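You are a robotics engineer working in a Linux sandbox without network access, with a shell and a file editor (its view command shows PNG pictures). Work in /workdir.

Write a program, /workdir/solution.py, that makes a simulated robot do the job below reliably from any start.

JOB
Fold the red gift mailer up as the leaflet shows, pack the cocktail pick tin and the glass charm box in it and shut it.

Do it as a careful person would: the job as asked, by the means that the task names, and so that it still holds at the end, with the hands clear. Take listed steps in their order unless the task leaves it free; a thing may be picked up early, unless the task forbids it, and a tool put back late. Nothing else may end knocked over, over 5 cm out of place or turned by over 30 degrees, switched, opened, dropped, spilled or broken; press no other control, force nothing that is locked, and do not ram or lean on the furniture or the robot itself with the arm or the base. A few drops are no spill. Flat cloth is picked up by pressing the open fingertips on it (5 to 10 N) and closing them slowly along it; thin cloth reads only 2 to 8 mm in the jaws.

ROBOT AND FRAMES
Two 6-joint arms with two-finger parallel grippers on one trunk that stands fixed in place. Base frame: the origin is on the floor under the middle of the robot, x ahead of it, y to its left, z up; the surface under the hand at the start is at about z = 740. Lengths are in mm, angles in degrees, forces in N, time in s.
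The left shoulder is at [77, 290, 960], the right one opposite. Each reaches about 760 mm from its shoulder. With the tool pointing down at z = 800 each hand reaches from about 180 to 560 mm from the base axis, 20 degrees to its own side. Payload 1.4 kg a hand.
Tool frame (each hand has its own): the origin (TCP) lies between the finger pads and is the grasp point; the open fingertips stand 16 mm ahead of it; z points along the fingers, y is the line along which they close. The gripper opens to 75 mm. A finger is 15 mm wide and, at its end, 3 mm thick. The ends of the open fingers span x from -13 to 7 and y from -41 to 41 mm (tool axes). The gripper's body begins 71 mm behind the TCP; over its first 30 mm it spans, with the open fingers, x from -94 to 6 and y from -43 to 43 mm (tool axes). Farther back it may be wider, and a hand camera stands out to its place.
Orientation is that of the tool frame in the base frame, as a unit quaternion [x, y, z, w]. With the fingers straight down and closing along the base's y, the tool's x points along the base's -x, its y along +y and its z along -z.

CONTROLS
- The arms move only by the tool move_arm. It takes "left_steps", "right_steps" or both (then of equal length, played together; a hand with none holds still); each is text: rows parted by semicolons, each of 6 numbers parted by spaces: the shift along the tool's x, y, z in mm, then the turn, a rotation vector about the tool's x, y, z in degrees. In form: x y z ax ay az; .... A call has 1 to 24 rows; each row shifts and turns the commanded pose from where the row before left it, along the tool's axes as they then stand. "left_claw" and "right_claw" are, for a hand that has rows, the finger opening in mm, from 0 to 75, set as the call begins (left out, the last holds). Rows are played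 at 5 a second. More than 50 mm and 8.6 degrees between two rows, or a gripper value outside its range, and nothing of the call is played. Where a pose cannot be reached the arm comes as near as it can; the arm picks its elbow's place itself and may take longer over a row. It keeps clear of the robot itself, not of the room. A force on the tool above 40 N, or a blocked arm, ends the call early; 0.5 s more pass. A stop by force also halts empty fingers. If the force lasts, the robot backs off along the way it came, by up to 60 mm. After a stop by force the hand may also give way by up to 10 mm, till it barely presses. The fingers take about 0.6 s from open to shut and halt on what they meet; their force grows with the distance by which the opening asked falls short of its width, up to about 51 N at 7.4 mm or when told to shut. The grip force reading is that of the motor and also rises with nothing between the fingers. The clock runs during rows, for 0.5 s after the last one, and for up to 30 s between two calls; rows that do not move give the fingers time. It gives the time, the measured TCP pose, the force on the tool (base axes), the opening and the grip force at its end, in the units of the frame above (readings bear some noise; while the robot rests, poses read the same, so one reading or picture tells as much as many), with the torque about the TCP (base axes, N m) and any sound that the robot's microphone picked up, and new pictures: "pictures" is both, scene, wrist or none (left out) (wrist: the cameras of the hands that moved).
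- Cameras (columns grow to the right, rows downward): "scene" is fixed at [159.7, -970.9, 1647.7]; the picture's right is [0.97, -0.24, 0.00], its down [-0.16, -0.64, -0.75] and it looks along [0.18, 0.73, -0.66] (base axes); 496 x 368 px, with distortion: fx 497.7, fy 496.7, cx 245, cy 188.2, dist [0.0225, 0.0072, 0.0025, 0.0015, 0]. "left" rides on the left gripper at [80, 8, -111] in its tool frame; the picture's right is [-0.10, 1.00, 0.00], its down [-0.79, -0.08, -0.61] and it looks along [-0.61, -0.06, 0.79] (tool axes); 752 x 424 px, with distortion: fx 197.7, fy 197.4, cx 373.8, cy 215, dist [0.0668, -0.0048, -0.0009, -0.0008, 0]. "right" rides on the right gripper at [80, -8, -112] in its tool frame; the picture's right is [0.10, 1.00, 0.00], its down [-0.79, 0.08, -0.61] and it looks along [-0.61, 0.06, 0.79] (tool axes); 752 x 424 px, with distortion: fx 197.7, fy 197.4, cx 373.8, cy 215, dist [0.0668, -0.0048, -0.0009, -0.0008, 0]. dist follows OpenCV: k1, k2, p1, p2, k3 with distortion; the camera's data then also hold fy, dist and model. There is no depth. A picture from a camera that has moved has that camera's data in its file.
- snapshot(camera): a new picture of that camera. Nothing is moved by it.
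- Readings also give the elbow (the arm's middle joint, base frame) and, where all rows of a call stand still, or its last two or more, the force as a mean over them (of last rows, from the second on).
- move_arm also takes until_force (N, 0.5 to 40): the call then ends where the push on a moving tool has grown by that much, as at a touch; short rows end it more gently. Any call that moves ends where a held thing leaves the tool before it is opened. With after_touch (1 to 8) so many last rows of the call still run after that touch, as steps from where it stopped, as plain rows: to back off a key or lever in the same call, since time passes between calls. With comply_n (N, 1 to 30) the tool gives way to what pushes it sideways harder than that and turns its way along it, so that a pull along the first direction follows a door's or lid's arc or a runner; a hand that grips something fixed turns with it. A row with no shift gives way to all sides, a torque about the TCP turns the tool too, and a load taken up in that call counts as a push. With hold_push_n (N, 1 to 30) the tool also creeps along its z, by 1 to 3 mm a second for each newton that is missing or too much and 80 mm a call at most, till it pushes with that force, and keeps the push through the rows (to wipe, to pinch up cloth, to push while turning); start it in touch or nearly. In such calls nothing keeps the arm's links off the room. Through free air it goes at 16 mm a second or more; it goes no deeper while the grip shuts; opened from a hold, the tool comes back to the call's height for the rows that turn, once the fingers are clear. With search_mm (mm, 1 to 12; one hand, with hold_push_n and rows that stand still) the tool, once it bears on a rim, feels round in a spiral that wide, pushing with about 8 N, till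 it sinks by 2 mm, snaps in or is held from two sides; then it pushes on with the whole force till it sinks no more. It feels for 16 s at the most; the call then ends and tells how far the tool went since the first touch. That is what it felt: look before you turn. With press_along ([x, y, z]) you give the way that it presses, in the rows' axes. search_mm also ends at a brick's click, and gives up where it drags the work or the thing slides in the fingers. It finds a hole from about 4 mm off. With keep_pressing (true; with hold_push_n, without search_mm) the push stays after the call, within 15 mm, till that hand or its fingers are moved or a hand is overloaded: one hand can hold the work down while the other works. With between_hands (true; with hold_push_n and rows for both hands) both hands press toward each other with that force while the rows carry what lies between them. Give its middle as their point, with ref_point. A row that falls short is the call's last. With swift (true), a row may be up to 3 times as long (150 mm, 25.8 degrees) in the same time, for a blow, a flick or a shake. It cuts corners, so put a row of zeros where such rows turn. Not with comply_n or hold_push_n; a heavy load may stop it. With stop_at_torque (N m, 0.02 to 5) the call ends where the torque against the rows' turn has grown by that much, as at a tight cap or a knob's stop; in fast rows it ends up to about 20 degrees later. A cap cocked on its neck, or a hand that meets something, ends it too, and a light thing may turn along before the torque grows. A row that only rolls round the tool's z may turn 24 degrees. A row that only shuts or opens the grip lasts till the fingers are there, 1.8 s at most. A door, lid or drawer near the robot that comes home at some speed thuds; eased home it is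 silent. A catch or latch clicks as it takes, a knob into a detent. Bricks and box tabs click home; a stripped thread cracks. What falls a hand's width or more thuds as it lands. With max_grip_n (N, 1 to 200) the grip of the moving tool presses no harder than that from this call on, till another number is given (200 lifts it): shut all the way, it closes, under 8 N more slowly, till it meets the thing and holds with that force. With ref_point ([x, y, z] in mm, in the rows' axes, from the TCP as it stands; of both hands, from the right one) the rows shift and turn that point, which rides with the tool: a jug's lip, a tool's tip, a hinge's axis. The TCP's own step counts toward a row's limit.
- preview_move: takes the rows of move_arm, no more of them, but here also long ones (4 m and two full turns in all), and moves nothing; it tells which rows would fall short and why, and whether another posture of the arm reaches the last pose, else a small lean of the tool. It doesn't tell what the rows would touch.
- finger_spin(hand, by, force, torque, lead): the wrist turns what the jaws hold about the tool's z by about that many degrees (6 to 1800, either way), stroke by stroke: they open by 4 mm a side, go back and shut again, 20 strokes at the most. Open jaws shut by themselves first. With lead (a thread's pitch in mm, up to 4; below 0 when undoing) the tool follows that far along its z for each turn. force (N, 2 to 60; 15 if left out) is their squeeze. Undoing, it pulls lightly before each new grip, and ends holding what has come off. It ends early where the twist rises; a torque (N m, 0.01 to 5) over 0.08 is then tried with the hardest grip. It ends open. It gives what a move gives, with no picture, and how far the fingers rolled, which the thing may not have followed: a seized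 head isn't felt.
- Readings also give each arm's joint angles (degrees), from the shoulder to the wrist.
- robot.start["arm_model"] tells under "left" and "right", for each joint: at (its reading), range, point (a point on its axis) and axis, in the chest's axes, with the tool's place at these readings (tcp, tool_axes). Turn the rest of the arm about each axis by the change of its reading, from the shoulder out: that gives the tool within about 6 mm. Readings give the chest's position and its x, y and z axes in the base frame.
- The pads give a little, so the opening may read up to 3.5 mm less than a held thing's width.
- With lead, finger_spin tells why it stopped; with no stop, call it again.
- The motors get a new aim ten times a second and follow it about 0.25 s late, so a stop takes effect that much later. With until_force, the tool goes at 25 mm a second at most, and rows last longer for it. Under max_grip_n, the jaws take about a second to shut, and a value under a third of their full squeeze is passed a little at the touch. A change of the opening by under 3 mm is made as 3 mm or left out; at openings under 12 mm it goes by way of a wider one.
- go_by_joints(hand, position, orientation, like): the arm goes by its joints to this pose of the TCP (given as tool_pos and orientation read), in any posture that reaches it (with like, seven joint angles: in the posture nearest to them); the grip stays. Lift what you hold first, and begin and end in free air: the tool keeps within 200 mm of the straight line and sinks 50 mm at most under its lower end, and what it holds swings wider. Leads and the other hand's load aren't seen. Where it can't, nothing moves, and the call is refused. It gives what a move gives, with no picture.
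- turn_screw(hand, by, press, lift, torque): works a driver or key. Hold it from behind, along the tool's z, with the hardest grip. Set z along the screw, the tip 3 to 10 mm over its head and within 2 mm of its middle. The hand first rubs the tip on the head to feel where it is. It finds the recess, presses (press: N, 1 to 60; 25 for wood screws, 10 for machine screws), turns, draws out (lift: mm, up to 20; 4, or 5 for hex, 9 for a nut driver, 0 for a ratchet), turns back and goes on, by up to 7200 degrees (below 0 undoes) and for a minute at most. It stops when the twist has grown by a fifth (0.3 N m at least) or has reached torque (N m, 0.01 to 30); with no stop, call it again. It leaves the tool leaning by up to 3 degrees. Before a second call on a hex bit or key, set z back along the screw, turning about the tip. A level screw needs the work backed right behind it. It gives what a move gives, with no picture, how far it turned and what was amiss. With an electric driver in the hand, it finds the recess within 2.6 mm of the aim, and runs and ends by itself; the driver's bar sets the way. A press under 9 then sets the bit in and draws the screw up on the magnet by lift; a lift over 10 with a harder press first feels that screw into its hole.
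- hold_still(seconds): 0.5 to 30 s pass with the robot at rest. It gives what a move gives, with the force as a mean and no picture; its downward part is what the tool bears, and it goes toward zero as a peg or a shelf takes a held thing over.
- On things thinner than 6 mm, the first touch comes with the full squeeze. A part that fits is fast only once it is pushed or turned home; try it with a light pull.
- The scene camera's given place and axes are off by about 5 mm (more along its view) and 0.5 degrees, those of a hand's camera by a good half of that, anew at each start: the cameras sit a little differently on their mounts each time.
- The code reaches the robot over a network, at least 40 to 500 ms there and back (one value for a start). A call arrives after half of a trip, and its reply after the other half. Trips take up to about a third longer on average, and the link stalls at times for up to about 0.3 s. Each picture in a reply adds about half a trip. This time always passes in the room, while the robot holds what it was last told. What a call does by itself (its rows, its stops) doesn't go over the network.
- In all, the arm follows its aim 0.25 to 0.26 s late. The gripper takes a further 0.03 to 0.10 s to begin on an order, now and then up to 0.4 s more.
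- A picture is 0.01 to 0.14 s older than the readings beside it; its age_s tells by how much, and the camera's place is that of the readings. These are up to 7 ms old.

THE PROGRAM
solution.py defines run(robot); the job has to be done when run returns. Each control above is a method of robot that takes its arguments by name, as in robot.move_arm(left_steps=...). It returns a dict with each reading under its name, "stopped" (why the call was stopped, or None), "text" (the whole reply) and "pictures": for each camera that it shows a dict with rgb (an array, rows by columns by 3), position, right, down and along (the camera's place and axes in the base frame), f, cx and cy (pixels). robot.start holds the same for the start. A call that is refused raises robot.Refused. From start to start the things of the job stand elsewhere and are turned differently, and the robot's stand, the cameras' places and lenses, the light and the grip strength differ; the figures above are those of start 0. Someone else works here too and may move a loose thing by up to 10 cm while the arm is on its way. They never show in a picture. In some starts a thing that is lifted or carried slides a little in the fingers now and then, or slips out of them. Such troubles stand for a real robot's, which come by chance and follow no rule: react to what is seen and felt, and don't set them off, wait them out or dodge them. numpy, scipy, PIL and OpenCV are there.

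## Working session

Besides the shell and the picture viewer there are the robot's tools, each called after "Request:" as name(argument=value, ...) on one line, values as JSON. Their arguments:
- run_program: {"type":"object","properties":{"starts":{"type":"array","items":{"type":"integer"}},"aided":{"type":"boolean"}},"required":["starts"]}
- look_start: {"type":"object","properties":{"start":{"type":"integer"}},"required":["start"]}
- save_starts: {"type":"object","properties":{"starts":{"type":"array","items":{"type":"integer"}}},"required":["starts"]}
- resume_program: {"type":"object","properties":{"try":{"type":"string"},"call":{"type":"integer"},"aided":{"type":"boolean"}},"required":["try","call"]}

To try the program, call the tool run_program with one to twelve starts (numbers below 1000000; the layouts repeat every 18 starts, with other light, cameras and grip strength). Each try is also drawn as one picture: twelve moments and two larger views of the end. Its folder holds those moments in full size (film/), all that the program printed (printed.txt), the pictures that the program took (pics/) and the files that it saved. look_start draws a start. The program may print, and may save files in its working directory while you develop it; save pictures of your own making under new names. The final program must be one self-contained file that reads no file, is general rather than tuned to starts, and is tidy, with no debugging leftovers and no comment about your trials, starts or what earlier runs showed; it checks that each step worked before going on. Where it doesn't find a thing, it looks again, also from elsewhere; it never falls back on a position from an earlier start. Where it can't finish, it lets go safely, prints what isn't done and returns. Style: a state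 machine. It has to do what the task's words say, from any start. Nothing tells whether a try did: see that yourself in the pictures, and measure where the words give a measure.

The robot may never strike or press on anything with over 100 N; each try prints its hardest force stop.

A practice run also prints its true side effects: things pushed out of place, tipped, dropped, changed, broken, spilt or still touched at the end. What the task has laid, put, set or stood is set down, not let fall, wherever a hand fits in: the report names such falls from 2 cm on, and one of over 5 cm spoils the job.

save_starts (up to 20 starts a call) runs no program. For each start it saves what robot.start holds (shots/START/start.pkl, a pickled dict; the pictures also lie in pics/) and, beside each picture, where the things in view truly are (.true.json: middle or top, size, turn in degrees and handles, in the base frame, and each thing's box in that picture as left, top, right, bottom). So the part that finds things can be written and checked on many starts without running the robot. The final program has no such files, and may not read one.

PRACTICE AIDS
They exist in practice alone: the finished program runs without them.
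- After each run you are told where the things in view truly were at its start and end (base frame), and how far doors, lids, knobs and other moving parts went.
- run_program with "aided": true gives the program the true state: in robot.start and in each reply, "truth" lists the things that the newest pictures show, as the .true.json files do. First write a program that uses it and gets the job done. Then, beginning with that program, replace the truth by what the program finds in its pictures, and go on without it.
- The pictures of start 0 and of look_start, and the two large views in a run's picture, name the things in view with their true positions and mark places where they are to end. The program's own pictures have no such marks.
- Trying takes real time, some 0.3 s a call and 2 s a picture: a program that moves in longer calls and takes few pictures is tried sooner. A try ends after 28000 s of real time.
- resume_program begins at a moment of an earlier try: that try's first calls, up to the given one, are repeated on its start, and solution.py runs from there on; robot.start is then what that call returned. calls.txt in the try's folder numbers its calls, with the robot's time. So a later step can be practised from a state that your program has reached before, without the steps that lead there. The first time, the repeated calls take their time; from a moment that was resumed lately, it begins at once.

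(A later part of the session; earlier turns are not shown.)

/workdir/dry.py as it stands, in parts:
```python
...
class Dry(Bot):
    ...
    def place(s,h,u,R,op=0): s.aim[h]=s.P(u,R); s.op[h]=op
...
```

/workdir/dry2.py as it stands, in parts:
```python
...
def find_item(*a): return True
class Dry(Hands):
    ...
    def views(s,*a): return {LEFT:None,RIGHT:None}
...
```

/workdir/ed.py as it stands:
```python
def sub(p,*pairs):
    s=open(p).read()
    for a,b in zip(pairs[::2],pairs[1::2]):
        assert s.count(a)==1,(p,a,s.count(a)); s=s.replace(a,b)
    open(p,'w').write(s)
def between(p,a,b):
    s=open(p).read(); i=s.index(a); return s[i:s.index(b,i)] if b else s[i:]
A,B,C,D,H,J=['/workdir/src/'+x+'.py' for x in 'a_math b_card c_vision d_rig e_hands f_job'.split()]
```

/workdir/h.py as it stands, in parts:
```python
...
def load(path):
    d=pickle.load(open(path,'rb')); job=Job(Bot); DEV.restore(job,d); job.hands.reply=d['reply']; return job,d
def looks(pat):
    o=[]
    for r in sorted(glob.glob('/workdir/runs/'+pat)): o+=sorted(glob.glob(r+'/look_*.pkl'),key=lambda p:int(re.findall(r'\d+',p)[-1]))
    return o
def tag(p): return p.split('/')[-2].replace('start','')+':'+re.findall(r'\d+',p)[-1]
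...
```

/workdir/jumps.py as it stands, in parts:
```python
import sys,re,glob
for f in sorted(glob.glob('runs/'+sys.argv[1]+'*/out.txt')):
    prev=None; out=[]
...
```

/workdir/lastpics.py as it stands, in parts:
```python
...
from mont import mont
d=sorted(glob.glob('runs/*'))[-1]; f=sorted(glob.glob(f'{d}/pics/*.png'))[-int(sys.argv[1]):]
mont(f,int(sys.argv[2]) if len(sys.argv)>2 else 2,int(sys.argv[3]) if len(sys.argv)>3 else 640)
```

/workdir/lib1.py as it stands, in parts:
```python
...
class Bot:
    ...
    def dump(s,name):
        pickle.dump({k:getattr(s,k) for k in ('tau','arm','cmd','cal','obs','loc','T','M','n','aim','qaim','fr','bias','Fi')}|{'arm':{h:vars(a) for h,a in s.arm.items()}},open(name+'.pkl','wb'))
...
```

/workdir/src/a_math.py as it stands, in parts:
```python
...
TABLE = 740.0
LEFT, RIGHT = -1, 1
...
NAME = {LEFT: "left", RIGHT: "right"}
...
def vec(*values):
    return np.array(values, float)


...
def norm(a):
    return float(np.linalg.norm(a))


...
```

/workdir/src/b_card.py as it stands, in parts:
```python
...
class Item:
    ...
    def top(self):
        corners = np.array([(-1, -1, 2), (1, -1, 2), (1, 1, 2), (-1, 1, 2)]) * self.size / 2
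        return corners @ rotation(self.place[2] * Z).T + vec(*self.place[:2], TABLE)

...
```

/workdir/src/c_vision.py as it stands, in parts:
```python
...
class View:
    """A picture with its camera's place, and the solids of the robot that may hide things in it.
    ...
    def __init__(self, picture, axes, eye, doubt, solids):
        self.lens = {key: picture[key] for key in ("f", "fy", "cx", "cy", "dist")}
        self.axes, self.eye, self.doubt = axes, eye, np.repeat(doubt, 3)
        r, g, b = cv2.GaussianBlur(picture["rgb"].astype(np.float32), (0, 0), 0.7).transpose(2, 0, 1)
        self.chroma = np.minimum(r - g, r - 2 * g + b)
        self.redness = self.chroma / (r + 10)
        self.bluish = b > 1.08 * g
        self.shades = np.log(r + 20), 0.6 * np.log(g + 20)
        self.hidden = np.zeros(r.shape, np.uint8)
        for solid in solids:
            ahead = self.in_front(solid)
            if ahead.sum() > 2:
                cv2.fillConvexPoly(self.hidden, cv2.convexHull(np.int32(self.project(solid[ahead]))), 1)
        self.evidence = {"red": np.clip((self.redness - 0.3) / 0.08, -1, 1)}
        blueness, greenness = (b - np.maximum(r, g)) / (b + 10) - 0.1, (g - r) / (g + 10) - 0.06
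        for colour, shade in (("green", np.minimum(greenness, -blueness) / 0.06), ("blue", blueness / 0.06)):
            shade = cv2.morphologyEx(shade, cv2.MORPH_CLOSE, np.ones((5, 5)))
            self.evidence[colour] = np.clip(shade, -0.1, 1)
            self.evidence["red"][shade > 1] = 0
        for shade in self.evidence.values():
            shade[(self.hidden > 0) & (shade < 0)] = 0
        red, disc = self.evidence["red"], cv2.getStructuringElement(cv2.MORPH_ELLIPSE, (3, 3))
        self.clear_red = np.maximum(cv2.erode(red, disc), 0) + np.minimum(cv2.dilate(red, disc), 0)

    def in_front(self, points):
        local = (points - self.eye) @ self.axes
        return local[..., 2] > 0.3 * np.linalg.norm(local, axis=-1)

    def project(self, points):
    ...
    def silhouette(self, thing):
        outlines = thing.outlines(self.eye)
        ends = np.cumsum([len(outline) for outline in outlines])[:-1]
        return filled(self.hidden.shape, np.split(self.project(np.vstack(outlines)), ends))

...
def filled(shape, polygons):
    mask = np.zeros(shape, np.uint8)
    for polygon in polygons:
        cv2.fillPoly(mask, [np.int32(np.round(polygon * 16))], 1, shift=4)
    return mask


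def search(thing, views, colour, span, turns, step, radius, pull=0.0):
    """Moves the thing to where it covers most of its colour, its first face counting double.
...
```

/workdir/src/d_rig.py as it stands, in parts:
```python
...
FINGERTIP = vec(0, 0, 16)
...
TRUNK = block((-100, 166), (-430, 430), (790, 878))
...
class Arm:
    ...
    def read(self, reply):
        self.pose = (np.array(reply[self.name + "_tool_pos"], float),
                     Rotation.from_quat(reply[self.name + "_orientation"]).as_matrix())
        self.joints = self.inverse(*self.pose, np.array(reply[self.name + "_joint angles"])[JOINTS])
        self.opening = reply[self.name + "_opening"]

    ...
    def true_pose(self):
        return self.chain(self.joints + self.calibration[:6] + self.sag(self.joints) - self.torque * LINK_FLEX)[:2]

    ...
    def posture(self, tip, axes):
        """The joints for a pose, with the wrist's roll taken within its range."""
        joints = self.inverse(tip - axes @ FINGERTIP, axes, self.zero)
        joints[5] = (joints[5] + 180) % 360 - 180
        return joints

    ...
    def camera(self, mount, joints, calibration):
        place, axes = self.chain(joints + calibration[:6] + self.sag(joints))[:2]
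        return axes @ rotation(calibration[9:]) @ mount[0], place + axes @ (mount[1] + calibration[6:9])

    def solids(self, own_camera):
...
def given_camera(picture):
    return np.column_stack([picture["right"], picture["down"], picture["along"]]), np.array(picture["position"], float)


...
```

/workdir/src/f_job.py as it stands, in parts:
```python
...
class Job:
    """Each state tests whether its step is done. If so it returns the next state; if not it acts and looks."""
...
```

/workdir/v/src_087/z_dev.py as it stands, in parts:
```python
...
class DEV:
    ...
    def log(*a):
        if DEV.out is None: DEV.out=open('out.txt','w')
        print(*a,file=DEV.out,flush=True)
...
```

```bash
cd /workdir && cat > t41.py <<'E'
from h import *
import json
S=[]
for run in sorted(glob.glob('runs/08[3-8]_start*')):
    L=looks(run.split('/')[1])
    if len(L)<8: continue
    for p in L[1::4]:
        job,d=load(p)
        if d['kind']!='look': continue
        V_=job.hands.views(); 
        for k,it in enumerate(job.items):
            t=d['T'].get(it.name)
            if it in job.packed or not t or t['n']!=d['n'] or t['centre'][2]>755 or abs(t['centre'][1])<150: continue
            for c,v in V_.items():
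                if c!='scene' and c*t['centre'][1]>0: continue
                it2=copy.deepcopy(it); it2.place=vec(*t['centre'][:2],t['yaw'])
                rgb=d['reply']['pictures'][NAME.get(c,c)]['rgb'].astype(np.float32)
                r,g,b=cv2.GaussianBlur(rgb,(0,0),.7).transpose(2,0,1)
                v.evidence['c']=np.clip(((g-r)/(g+10))/0.1,-.3,1)*(v.hidden==0)
                search(it2,[v],'c',30,[0],1.5,100)
                m=filled(v.hidden.shape,[v.project(it2.top())])
                if not v.in_front(it2.top()).all() or m.sum()<30 or v.hidden[m>0].mean()>.2: continue
                mm=cv2.erode(m,np.ones((3,3)))>0
                ring=(cv2.dilate(m,np.ones((41,41)))>0)&(cv2.dilate(m,np.ones((15,15)))==0)&(v.hidden==0)
                if mm.sum()<8: continue
                S.append((tag(p),k,c,np.median(rgb[mm],0),np.median(rgb[ring],0),mm.sum()))
pickle.dump(S,open('v/itemcol.pkl','wb'))
for k in (0,1):
  for c in ('scene','w'):
    A=[s for s in S if s[1]==k and (s[2]=='scene')==(c=='scene')]
    I=np.array([s[3] for s in A]); T=np.array([s[4] for s in A])
    f=lambda X:(np.log((X[:,1]+10)/(X[:,0]+10)),np.log((X[:,2]+10)/(X[:,1]+10)))
    np.set_printoptions(precision=2)
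    print(k,c,len(A)); 
    for nm,x in zip(('item g/r','item b/g','table g/r','table b/g','rel g/r','rel b/g'),(*f(I),*f(T),f(I)[0]-f(T)[0],f(I)[1]-f(T)[1])): print('   ',nm,np.percentile(x,[0,2,10,50,90,98,100]))
E
time python3 t41.py
```

```text
0 scene 11
    item g/r [0.18 0.18 0.18 0.19 0.24 0.24 0.24]
    item b/g [-0.12 -0.12 -0.11 -0.07 -0.05 -0.04 -0.04]
    table g/r [-0.19 -0.19 -0.18 -0.13 -0.1  -0.1  -0.1 ]
    table b/g [-0.14 -0.14 -0.13 -0.1  -0.09 -0.09 -0.09]
    rel g/r [0.31 0.31 0.31 0.32 0.37 0.41 0.42]
    rel b/g [0.02 0.02 0.02 0.03 0.05 0.05 0.05]
0 w 116
    item g/r [0.1  0.12 0.15 0.2  0.25 0.28 0.29]
    item b/g [-0.12 -0.11 -0.06 -0.01  0.04  0.09  0.12]
    table g/r [-0.19 -0.18 -0.13 -0.09 -0.06 -0.05 -0.02]
    table b/g [-0.18 -0.17 -0.11 -0.06  0.    0.05  0.07]
    rel g/r [0.15 0.21 0.23 0.29 0.34 0.39 0.4 ]
    rel b/g [0.01 0.02 0.03 0.05 0.06 0.08 0.1 ]
1 scene 7
    item g/r [0.12 0.12 0.12 0.12 0.14 0.15 0.16]
    item b/g [0.24 0.24 0.24 0.24 0.29 0.35 0.36]
    table g/r [-0.07 -0.07 -0.07 -0.07 -0.06 -0.05 -0.04]
    table b/g [-0.12 -0.12 -0.12 -0.12 -0.07 -0.01  0.  ]
    rel g/r [0.19 0.19 0.19 0.2  0.2  0.2  0.2 ]
    rel b/g [0.35 0.35 0.35 0.36 0.36 0.36 0.36]
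1 w 149
    item g/r [0.   0.03 0.05 0.1  0.16 0.2  0.21]
    item b/g [0.09 0.13 0.17 0.26 0.31 0.35 0.36]
    table g/r [-0.12 -0.12 -0.1  -0.05  0.01  0.03  0.05]
    table b/g [-0.15 -0.15 -0.07 -0.01  0.03  0.05  0.06]
    rel g/r [0.03 0.08 0.11 0.15 0.19 0.27 0.27]
    rel b/g [0.12 0.15 0.18 0.27 0.34 0.46 0.47]
real	0m10.729s
user	0m10.400s
sys	0m0.274s
```

```bash
cd /workdir && cat > t42.py <<'E'
# dataset of close-ups with calibrated cameras
from h import *
import json
D=[]
for run in sorted(glob.glob('runs/08[3-8]_start*')):
    L=looks(run.split('/')[1])
    if len(L)<6 or 'resumed' in open(run+'/out.txt').read(200): continue
    P=[p for p in sorted(glob.glob(run+'/pics/*.png')) if len(glob.glob(p[:p.rfind('_')]+'_*.png'))==1 and 'scene' not in p]
    for p in P:
        pic=json.load(open(p[:-4]+'.json')); side=LEFT if 'left' in p.split('/')[-1] else RIGHT
        n=int(p.split('/')[-1][:3])
        job,d=load(L[0] if n<45 else L[-1]); arm=job.hands.arms[side]
        mount=arm.mount(d['reply']['pictures'][arm.name]); cam,eye=given_camera(pic)
        ax=cam@mount[0].T; tcp=eye-ax@mount[1]
        if abs(tcp[1])<170 or ax[2,2]>-0.85 or tcp[2]>865: continue
        arm.pose=(tcp,ax); j=arm.posture(tcp+ax@FINGERTIP,ax); arm.joints=j; arm.opening=75
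        pic['rgb']=cv2.imread(p)[...,::-1].copy()
        D.append(dict(tag=run.split('/')[1].replace('start','')+':%d'%n,pic=pic,cam=arm.camera(mount,j,arm.calibration),solids=[TRUNK]+arm.solids(True),k=0 if side==LEFT else 1,tip=arm.true_pose()[0],axes=arm.true_pose()[1]))
pickle.dump(D,open('v/closeups.pkl','wb')); print(len(D))
E
python3 t42.py; cat > t43.py <<'E'
from h import *
D=pickle.load(open('v/closeups.pkl','rb')); job=Job(Bot); ims=[]; o={0:[],1:[]}
for e in D:
    v=View(e['pic'],*e['cam'],(1.5,.4),e['solids']); it=copy.deepcopy(job.items[e['k']]); it.place=vec(*e['tip'][:2],0)
    ok=find_item(it,[v],130); sh=search(it,[v],it.colour,2,[0],1.5,100) if ok else -1
    if not ok:
        search(it,[v],it.colour,130,range(-90,90,15),5,100); sh=search(it,[v],it.colour,9,np.arange(-10,11,2.),1.5,100)
    other=copy.deepcopy(job.items[1-e['k']]); other.place=it.place.copy(); so=search(other,[v],other.colour,130,range(-90,90,15),5,100)
    o[e['k']].append((round(sh,2),round(so,2),e['tag']))
    im=e['pic']['rgb'][...,::-1].copy(); ev=cv2.cvtColor(np.uint8(np.clip(v.evidence[it.colour],0,1)*255),cv2.COLOR_GRAY2BGR)
    for x in (im,ev): cv2.polylines(x,[np.int32(v.project(it.top())*16)],True,(0,0,255),1,cv2.LINE_AA,4)
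    x=np.hstack([im[60:280,300:460],ev[60:280,300:460]]); cv2.putText(x,e['tag']+' %.2f'%sh,(2,12),0,.45,(0,255,255)); ims.append((sh,e['k'],x))
for k in o: print(k,len(o[k]),'lowest',[(float(a),c) for a,b,c in sorted(o[k])[:10]],'\n  other highest',[(float(b),c) for a,b,c in sorted(o[k],key=lambda t:-t[1])[:6]])
rows=[]
for k in (0,1):
    w=[x for s,kk,x in sorted(ims,key=lambda t:t[0]) if kk==k][:8]; rows+=[np.hstack(w[:4]),np.hstack(w[4:8])]
cv2.imwrite('v/a.png',np.vstack(rows))
E
python3 t43.py
```

```text
141
0 80 lowest [(0.35, '088_36:381'), (0.35, '088_36:375'), (0.35, '088_36:387'), (0.36, '088_36:363'), (0.37, '088_36:369'), (0.42, '088_34:401'), (0.43, '088_34:395'), (0.43, '088_34:407'), (0.46, '088_34:413'), (0.5, '088_36:386')] 
  other highest [(0.29, '087_23:380'), (0.08, '088_31:419'), (0.03, '088_36:387'), (0.02, '088_30:4'), (0.02, '088_36:363'), (0.02, '088_36:375')]
1 61 lowest [(0.47, '088_34:5'), (0.55, '088_34:4'), (0.75, '087_27:3'), (0.75, '088_39:4'), (0.81, '088_34:430'), (0.83, '088_39:3'), (0.86, '087_25:3'), (0.86, '087_27:408'), (0.86, '088_44:4'), (0.87, '087_21:3')] 
  other highest [(0.01, '087_18:426'), (0.0, '083_1:3'), (0.0, '083_10:20'), (0.0, '083_10:457'), (0.0, '083_13:20'), (0.0, '083_13:444')]
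```

View /workdir/v/a.png

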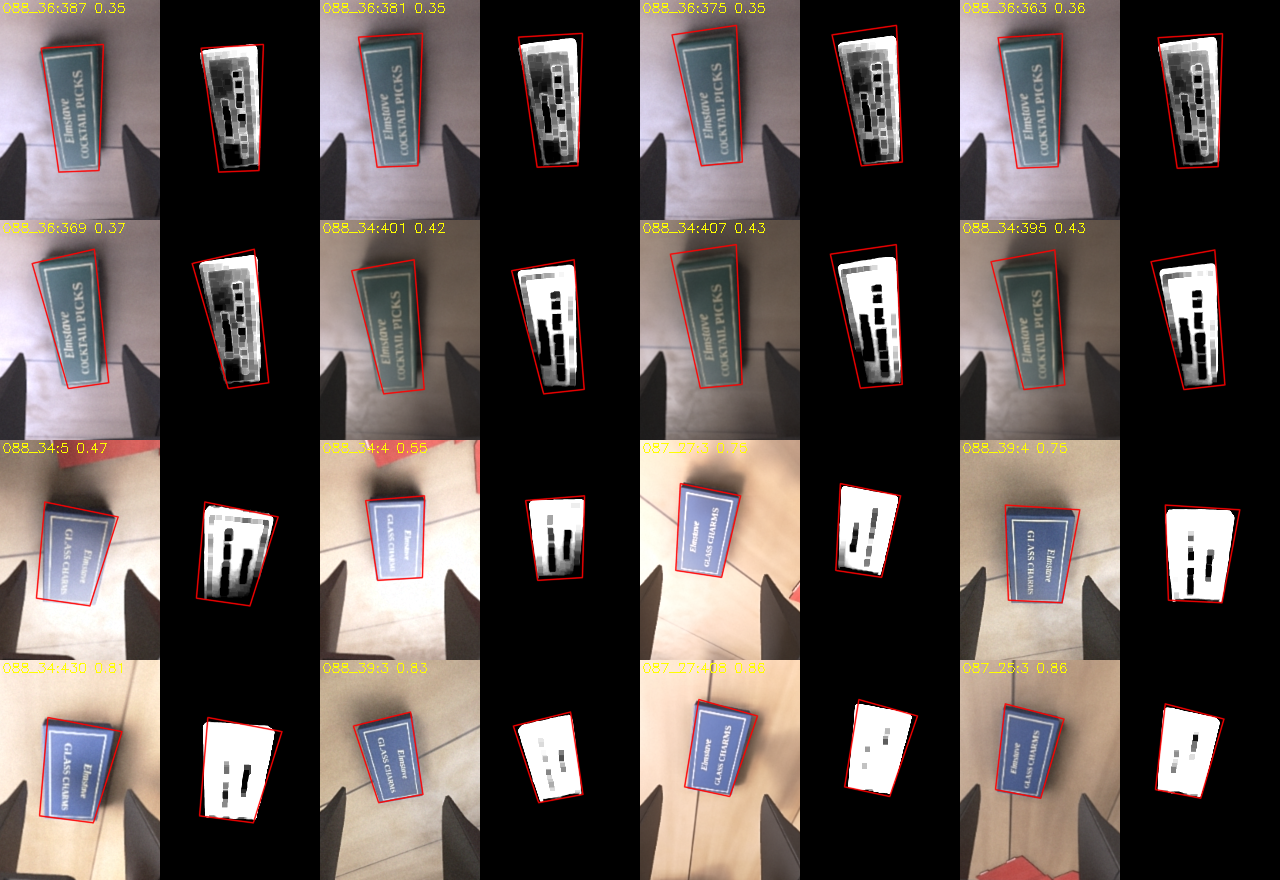

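```bash
cd /workdir && python3 - <<'E'
import pickle,numpy as np
S=pickle.load(open('v/itemcol.pkl','rb')); np.set_printoptions(precision=2,suppress=True)
for k in (0,1):
    I=np.array([s[3] for s in S if s[1]==k]); r,g,b=I.T
    print(k,np.percentile((b-g)/(b+10)-(g-r)/(g+10),[0,2,10,50,90,98,100]))
E
cat > /tmp/e.py <<'E'
from ed import *
sub(C,'''        blueness, greenness = (b - np.maximum(r, g)) / (b + 10) - 0.1, (g - r) / (g + 10) - 0.06
        for colour, shade in (("green", np.minimum(greenness, -blueness) / 0.06), ("blue", blueness / 0.06)):
            shade = cv2.morphologyEx(shade, cv2.MORPH_CLOSE, np.ones((5, 5)))
            self.evidence[colour] = np.clip(shade, -0.1, 1)
            self.evidence["red"][shade > 1] = 0
''','''        blueness, greenness = (b - np.maximum(r, g)) / (b + 10), (g - r) / (g + 10)
        lettering = np.ones((int(np.clip(3400 / (eye[2] - TABLE), 4, 14)) | 1,) * 2)
        for colour, shade in (("green", np.minimum(greenness - 0.04, greenness - blueness)),
                              ("blue", np.minimum(blueness - 0.08, blueness - greenness + 0.05))):
            self.evidence["red"][shade > 0.08] = 0
            self.evidence[colour] = np.clip(cv2.morphologyEx(shade, cv2.MORPH_CLOSE, lettering) / 0.06, -0.1, 1)
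''')
E
PYTHONPATH=. python3 /tmp/e.py; python3 t43.py
```

```text
0 [-0.33 -0.32 -0.27 -0.2  -0.12 -0.07 -0.03]
1 [0.04 0.05 0.08 0.12 0.16 0.17 0.18]
0 80 lowest [(0.67, '088_30:4'), (0.71, '088_34:401'), (0.72, '088_34:407'), (0.72, '088_36:375'), (0.72, '088_36:387'), (0.73, '088_36:381'), (0.74, '088_34:395'), (0.74, '088_34:413'), (0.74, '088_36:369'), (0.74, '088_36:363')] 
  other highest [(0.57, '087_23:380'), (0.12, '088_30:4'), (0.12, '088_31:419'), (0.09, '088_36:381'), (0.08, '088_36:363'), (0.08, '088_36:375')]
1 61 lowest [(0.73, '088_34:5'), (0.77, '088_34:4'), (0.85, '087_27:3'), (0.85, '088_39:4'), (0.87, '087_27:408'), (0.87, '088_34:430'), (0.88, '088_39:3'), (0.89, '088_44:4'), (0.9, '083_13:444'), (0.9, '087_21:3')] 
  other highest [(0.03, '083_7:67'), (0.0, '083_1:3'), (0.0, '083_10:20'), (0.0, '083_10:457'), (0.0, '083_13:20'), (0.0, '083_13:444')]
```

View /workdir/v/a.png

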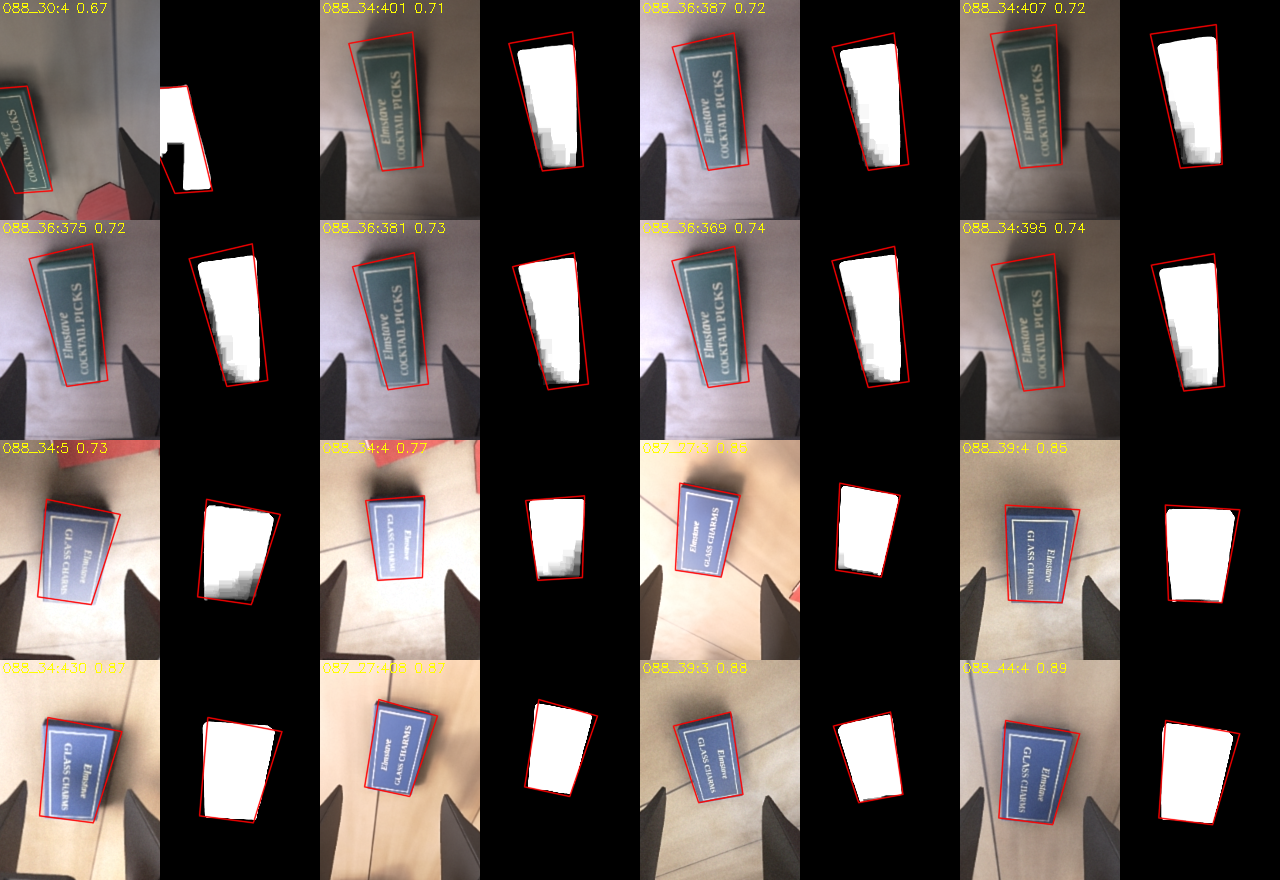

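```bash
cd /workdir && cat > t44.py <<'E'
from h import *
from multiprocessing import Pool
def one(run):
    o={0:[],1:[]}; L=looks(run)
    for p in L[:3]+L[3::5]:
        job,d=load(p)
        if d['kind']!='look': continue
        views=list(job.hands.views().values())
        for k,it in enumerate(job.items):
            t=d['T'].get(it.name)
            if it in job.packed or not t or abs(t['centre'][1])<150: continue
            it.place=vec(400,0,0)
            ok=find_item(it,views,600)
            sh=search(it, views, it.colour, 2, [0], 1.5, 100)
            e=norm(it.place[:2]-t['centre'][:2])
            # best decoy: hide the true one
            w=[copy.copy(v) for v in views]; real=copy.deepcopy(it); real.size=real.size+(40,40,10)
            for v in w: v.evidence=dict(v.evidence); v.evidence[it.colour]=v.evidence[it.colour]*(cv2.dilate(v.silhouette(real),np.ones((5,5)))==0)
            dec=copy.deepcopy(it); dec.place=vec(400,0,0); sd=search(dec,w,it.colour,600,range(-90,90,30),5,100)
            o[k].append((sh if ok else 0,e,sd,dec.place[:2].round(),tag(p)))
    s=run
    for k in o:
        if o[k]:
            m=max(o[k],key=lambda x:x[2]); s+=' | min share %.2f max err %3.0f decoy %.2f %s'%(min(x[0] for x in o[k]),max(x[1] for x in o[k]),m[2],(m[3],m[4].split(':')[1]) if m[2]>.35 else '')
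    return s
R=[r.split('/')[-1] for r in sorted(glob.glob('runs/08[378]_start*')) if len(looks(r.split('/')[-1]))>5]
with Pool(os.cpu_count()) as P:
    for s in P.imap(one,R): print(s)
E
nproc; time python3 t44.py
```

```text
2
083_start1 | min share 0.84 max err  20 decoy 0.00  | min share 0.78 max err  23 decoy 0.58 (array([ 35., 240.]), '23')
083_start10 | min share 0.88 max err   6 decoy 0.00  | min share 0.74 max err  20 decoy 0.73 (array([695., 195.]), '29')
083_start13 | min share 0.77 max err  31 decoy 0.00  | min share 0.74 max err   8 decoy 0.02 
083_start3 | min share 0.72 max err  17 decoy 0.00  | min share 0.76 max err  37 decoy 0.96 (array([ 465., -600.]), '125')
083_start5 | min share 0.80 max err  18 decoy 0.02  | min share 0.69 max err  17 decoy 0.27 
083_start7 | min share 0.83 max err   4 decoy 0.43 (array([ 780., -215.]), '14') | min share 0.82 max err   8 decoy 0.78 (array([ 60., 130.]), '101')
087_start18 | min share 0.78 max err   3 decoy 0.66 (array([ 885., -265.]), '205') | min share 0.71 max err 489 decoy 1.00 (array([105.,  90.]), '26')
087_start19 | min share 0.79 max err  22 decoy 0.35  | min share 0.81 max err  15 decoy 0.88 (array([ 40., 315.]), '24')
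087_start20 | min share 0.75 max err  29 decoy 0.01  | min share 0.74 max err  24 decoy 0.56 (array([ 150., -115.]), '362')
087_start21 | min share 0.72 max err  16 decoy 0.01  | min share 0.81 max err  20 decoy 0.21 
087_start22 | min share 0.70 max err  12 decoy 0.00  | min share 0.64 max err  12 decoy 0.07 
087_start23 | min share 0.84 max err  15 decoy 0.00  | min share 0.89 max err  12 decoy 0.98 (array([1000., -180.]), '205')
087_start24 | min share 0.68 max err   8 decoy 0.01  | min share 0.57 max err  20 decoy 0.21 
087_start25 | min share 0.00 max err 478 decoy 0.70 (array([490., 455.]), '278') | min share 0.67 max err  24 decoy 0.02 
087_start26 | min share 0.54 max err  20 decoy 0.00  | min share 0.71 max err  21 decoy 0.03 
087_start27 | min share 0.55 max err   9 decoy 0.00  | min share 0.63 max err   9 decoy 0.60 (array([675., 220.]), '129')
087_start28 | min share 0.81 max err   6 decoy 0.02  | min share 0.71 max err  22 decoy 0.51 (array([695., 200.]), '16')
087_start29 | min share 0.73 max err  17 decoy 0.06  | min share 0.70 max err  23 decoy 0.78 (array([ 50., 180.]), '36')
088_start30 | min share 0.85 max err  16 decoy 0.39 (array([ 755., -275.]), '38') | min share 0.82 max err  11 decoy 1.00 (array([ 50., 190.]), '38')
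088_start31 | min share 0.77 max err  24 decoy 0.00  | min share 0.78 max err  11 decoy 0.81 (array([ 50., 190.]), '42')
088_start32 | min share 0.84 max err  15 decoy 0.00  | min share 0.60 max err  12 decoy 0.66 (array([ 50., 220.]), '40')
088_start33 | min share 0.87 max err  21 decoy 0.03  | min share 0.82 max err  20 decoy 0.69 (array([-25., 550.]), '39')
088_start34 | min share 0.50 max err  27 decoy 0.00  | min share 0.73 max err  17 decoy 0.04 
088_start35 | min share 0.82 max err  10 decoy 0.07  | min share 0.79 max err  11 decoy 0.80 (array([ 60., 275.]), '192')
088_start36 | min share 0.59 max err   6 decoy 0.00  | min share 0.84 max err  12 decoy 1.00 (array([  70., -160.]), '28')
088_start38 | min share 0.69 max err  26 decoy 0.00  | min share 0.90 max err  24 decoy 0.38 (array([ 980., -230.]), '31')
088_start39 | min share 0.67 max err  14 decoy 0.18  | min share 0.66 max err  20 decoy 0.02 
088_start43 | min share 0.66 max err  23 decoy 0.39 (array([ 395., -390.]), '32') | min share 0.81 max err   8 decoy 0.45 (array([ 610., -600.]), '202')
088_start44 | min share 0.77 max err  18 decoy 0.00  | min share 0.86 max err   4 decoy 0.39 (array([ 875., -145.]), '17')
real	0m33.912s
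user	1m4.990s
sys	0m0.411s
```

```bash
cd /workdir && for s in 30 31 32 33 34 35 38 43 44; do echo "## $s"; grep -E '=== [0-9]+ shut_lid' runs/088_start$s/out.txt | sed -E 's/ real=[0-9]*//; s/ (lfe|lbe|low|lwt|liw|rfe|rbe|row|rwt|riw)=[0-9]*//g'; done; for s in 18 19 22 23 24 27 28 29; do echo "## $s"; grep -E '=== [0-9]+ shut_lid' runs/087_start$s/out.txt | sed -E 's/ real=[0-9]*//; s/ (lfe|lbe|low|lwt|liw|rfe|rbe|row|rwt|riw)=[0-9]*//g'; done
```

```text
## 30
=== 474 shut_lid t=1103 [390.4  -4.2 -88.2] fw=89 bw=91 l=49 tf=17 llw=88 rlw=88
=== 501 shut_lid t=1157 [378.7   0.4 -90. ] fw=91 bw=91 l=67 tf=58 llw=88 rlw=88
=== 524 shut_lid t=1204 [ 357.5    8.4 -101.7] fw=90 bw=91 l=70 tf=103 llw=89 rlw=89
=== 530 shut_lid t=1226 [ 356.6    9.4 -101.6] fw=90 bw=91 l=92 tf=88 llw=89 rlw=89
## 31
=== 437 shut_lid t=1059 [403.4   4.2 -90.6] fw=89 bw=91 l=48 tf=18 llw=88 rlw=88
=== 464 shut_lid t=1115 [383.9   1.  -92. ] fw=89 bw=91 l=91 tf=88 llw=89 rlw=89
## 32
=== 397 shut_lid t=873 [411.   -9.8 -90.3] fw=89 bw=91 l=49 tf=20 llw=88 rlw=88
=== 424 shut_lid t=921 [396.2  -6.7 -93. ] fw=89 bw=91 l=92 tf=88 llw=89 rlw=89
## 33
=== 401 shut_lid t=936 [400.4   0.8 -88.6] fw=89 bw=91 l=48 tf=20 llw=88 rlw=88
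=== 428 shut_lid t=987 [387.6   0.7 -89.3] fw=91 bw=91 l=69 tf=46 llw=89 rlw=89
=== 453 shut_lid t=1037 [376.3  -1.1 -88.6] fw=91 bw=91 l=69 tf=46 llw=89 rlw=89
=== 478 shut_lid t=1088 [365.   -2.8 -86. ] fw=91 bw=91 l=70 tf=48 llw=89 rlw=89
=== 503 shut_lid t=1137 [357.6  -4.8 -83.7] fw=91 bw=91 l=70 tf=48 llw=89 rlw=89
=== 528 shut_lid t=1188 [347.8  -9.  -82.7] fw=91 bw=91 l=70 tf=49 llw=89 rlw=89
## 34
=== 433 shut_lid t=945 [401.5   2.4 -91.7] fw=89 bw=91 l=48 tf=20 llw=88 rlw=88
=== 458 shut_lid t=997 [388.4   5.2 -91.8] fw=90 bw=91 l=57 tf=72 llw=88 rlw=88
=== 480 shut_lid t=1040 [369.6   7.4 -95.1] fw=89 bw=91 l=66 tf=104 llw=88 rlw=88
=== 500 shut_lid t=1080 [339.2   8.9 -94.7] fw=89 bw=91 l=91 tf=88 llw=89 rlw=89
=== 506 shut_lid t=1102 [339.4   8.9 -95.5] fw=89 bw=91 l=92 tf=88 llw=89 rlw=89
## 35
=== 437 shut_lid t=993 [417.1   4.6 -92.4] fw=90 bw=91 l=49 tf=22 llw=88 rlw=88
=== 462 shut_lid t=1036 [426.6   6.2 -85.6] fw=90 bw=91 l=49 tf=73 llw=88 rlw=88
=== 480 shut_lid t=1073 [412.4  10.5 -83.6] fw=90 bw=91 l=63 tf=105 llw=88 rlw=88
=== 500 shut_lid t=1114 [380.2   5.7 -85.6] fw=89 bw=91 l=91 tf=88 llw=89 rlw=89
=== 506 shut_lid t=1134 [381.3   6.2 -85.7] fw=89 bw=91 l=92 tf=88 llw=89 rlw=89
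## 38
=== 395 shut_lid t=913 [402.6   0.2 -91. ] fw=90 bw=91 l=49 tf=20 llw=88 rlw=88
=== 420 shut_lid t=961 [390.2   8.4 -93.8] fw=89 bw=91 l=79 tf=99 llw=89 rlw=89
=== 426 shut_lid t=982 [393.8   8.3 -93.6] fw=89 bw=91 l=92 tf=88 llw=89 rlw=89
## 43
=== 408 shut_lid t=1010 [422.3   3.9 -91.6] fw=89 bw=91 l=52 tf=20 llw=88 rlw=88
=== 433 shut_lid t=1060 [423.5   3.9 -87.6] fw=90 bw=91 l=50 tf=72 llw=88 rlw=88
=== 453 shut_lid t=1107 [408.5   2.2 -89. ] fw=91 bw=91 l=68 tf=60 llw=89 rlw=89
=== 477 shut_lid t=1161 [390.1   4.4 -89.4] fw=89 bw=91 l=92 tf=88 llw=89 rlw=89
## 44
=== 447 shut_lid t=1124 [403.4  -5.8 -90.1] fw=90 bw=91 l=49 tf=20 llw=88 rlw=88
=== 474 shut_lid t=1182 [393.4  -6.4 -88.1] fw=90 bw=91 l=69 tf=41 llw=89 rlw=89
=== 498 shut_lid t=1234 [334.2  -1.5 -98.6] fw=90 bw=91 l=70 tf=40 llw=89 rlw=89
=== 503 shut_lid t=1251 [334.6  -1.5 -98.9] fw=90 bw=91 l=70 tf=40 llw=89 rlw=89
=== 508 shut_lid t=1267 [334.6  -1.5 -99. ] fw=90 bw=91 l=70 tf=40 llw=89 rlw=89
=== 513 shut_lid t=1282 [334.7  -1.5 -98.9] fw=90 bw=91 l=70 tf=40 llw=89 rlw=89
## 18
=== 427 shut_lid t=920 [403.3   7.8 -89.3] fw=89 bw=91 l=49 tf=20 llw=88 rlw=88
=== 451 shut_lid t=962 [393.8  11.1 -87.4] fw=90 bw=91 l=47 tf=63 llw=88 rlw=88
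=== 472 shut_lid t=1002 [390.6  20.4 -89.4] fw=90 bw=91 l=24 tf=61 llw=83 rlw=83
=== 493 shut_lid t=1048 [359.5   9.9 -84.9] fw=90 bw=91 l=16 tf=58 llw=60 rlw=56
=== 514 shut_lid t=1090 [ 390.5  -57.1 -109.9] fw=90 bw=90 l=24 tf=54 llw=46 rlw=45
=== 517 shut_lid t=1097 [ 391.2  -57.6 -109.7] fw=90 bw=90 l=24 tf=54 llw=46 rlw=45
## 19
=== 391 shut_lid t=898 [393.4   1.4 -88.7] fw=90 bw=91 l=50 tf=20 llw=88 rlw=88
=== 417 shut_lid t=947 [393.2   7.5 -90.1] fw=89 bw=91 l=92 tf=88 llw=89 rlw=89
## 22
=== 395 shut_lid t=923 [397.7  -5.  -92.1] fw=89 bw=91 l=49 tf=18 llw=88 rlw=88
=== 421 shut_lid t=972 [402.6   0.9 -93.7] fw=89 bw=91 l=92 tf=88 llw=89 rlw=89
## 23
=== 397 shut_lid t=876 [404.3   7.6 -89.9] fw=89 bw=91 l=49 tf=20 llw=88 rlw=88
=== 423 shut_lid t=922 [407.6  14.2 -91. ] fw=89 bw=91 l=92 tf=88 llw=89 rlw=89
## 24
=== 427 shut_lid t=926 [410.7  -8.7 -92.3] fw=89 bw=91 l=49 tf=21 llw=88 rlw=88
=== 453 shut_lid t=973 [411.3  -5.  -91.2] fw=89 bw=91 l=92 tf=88 llw=89 rlw=89
## 27
=== 408 shut_lid t=1033 [420.8   7.4 -90.7] fw=89 bw=91 l=49 tf=21 llw=88 rlw=88
=== 434 shut_lid t=1087 [422.1  12.2 -90.5] fw=89 bw=91 l=92 tf=88 llw=89 rlw=89
## 28
=== 437 shut_lid t=907 [402.4   2.1 -87.8] fw=89 bw=91 l=49 tf=19 llw=88 rlw=88
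=== 463 shut_lid t=952 [408.4   6.2 -87. ] fw=89 bw=91 l=92 tf=88 llw=89 rlw=89
## 29
=== 415 shut_lid t=859 [400.8   0.6 -90. ] fw=89 bw=91 l=50 tf=20 llw=88 rlw=88
=== 441 shut_lid t=904 [402.5   1.7 -85.7] fw=89 bw=91 l=92 tf=88 llw=89 rlw=89
```

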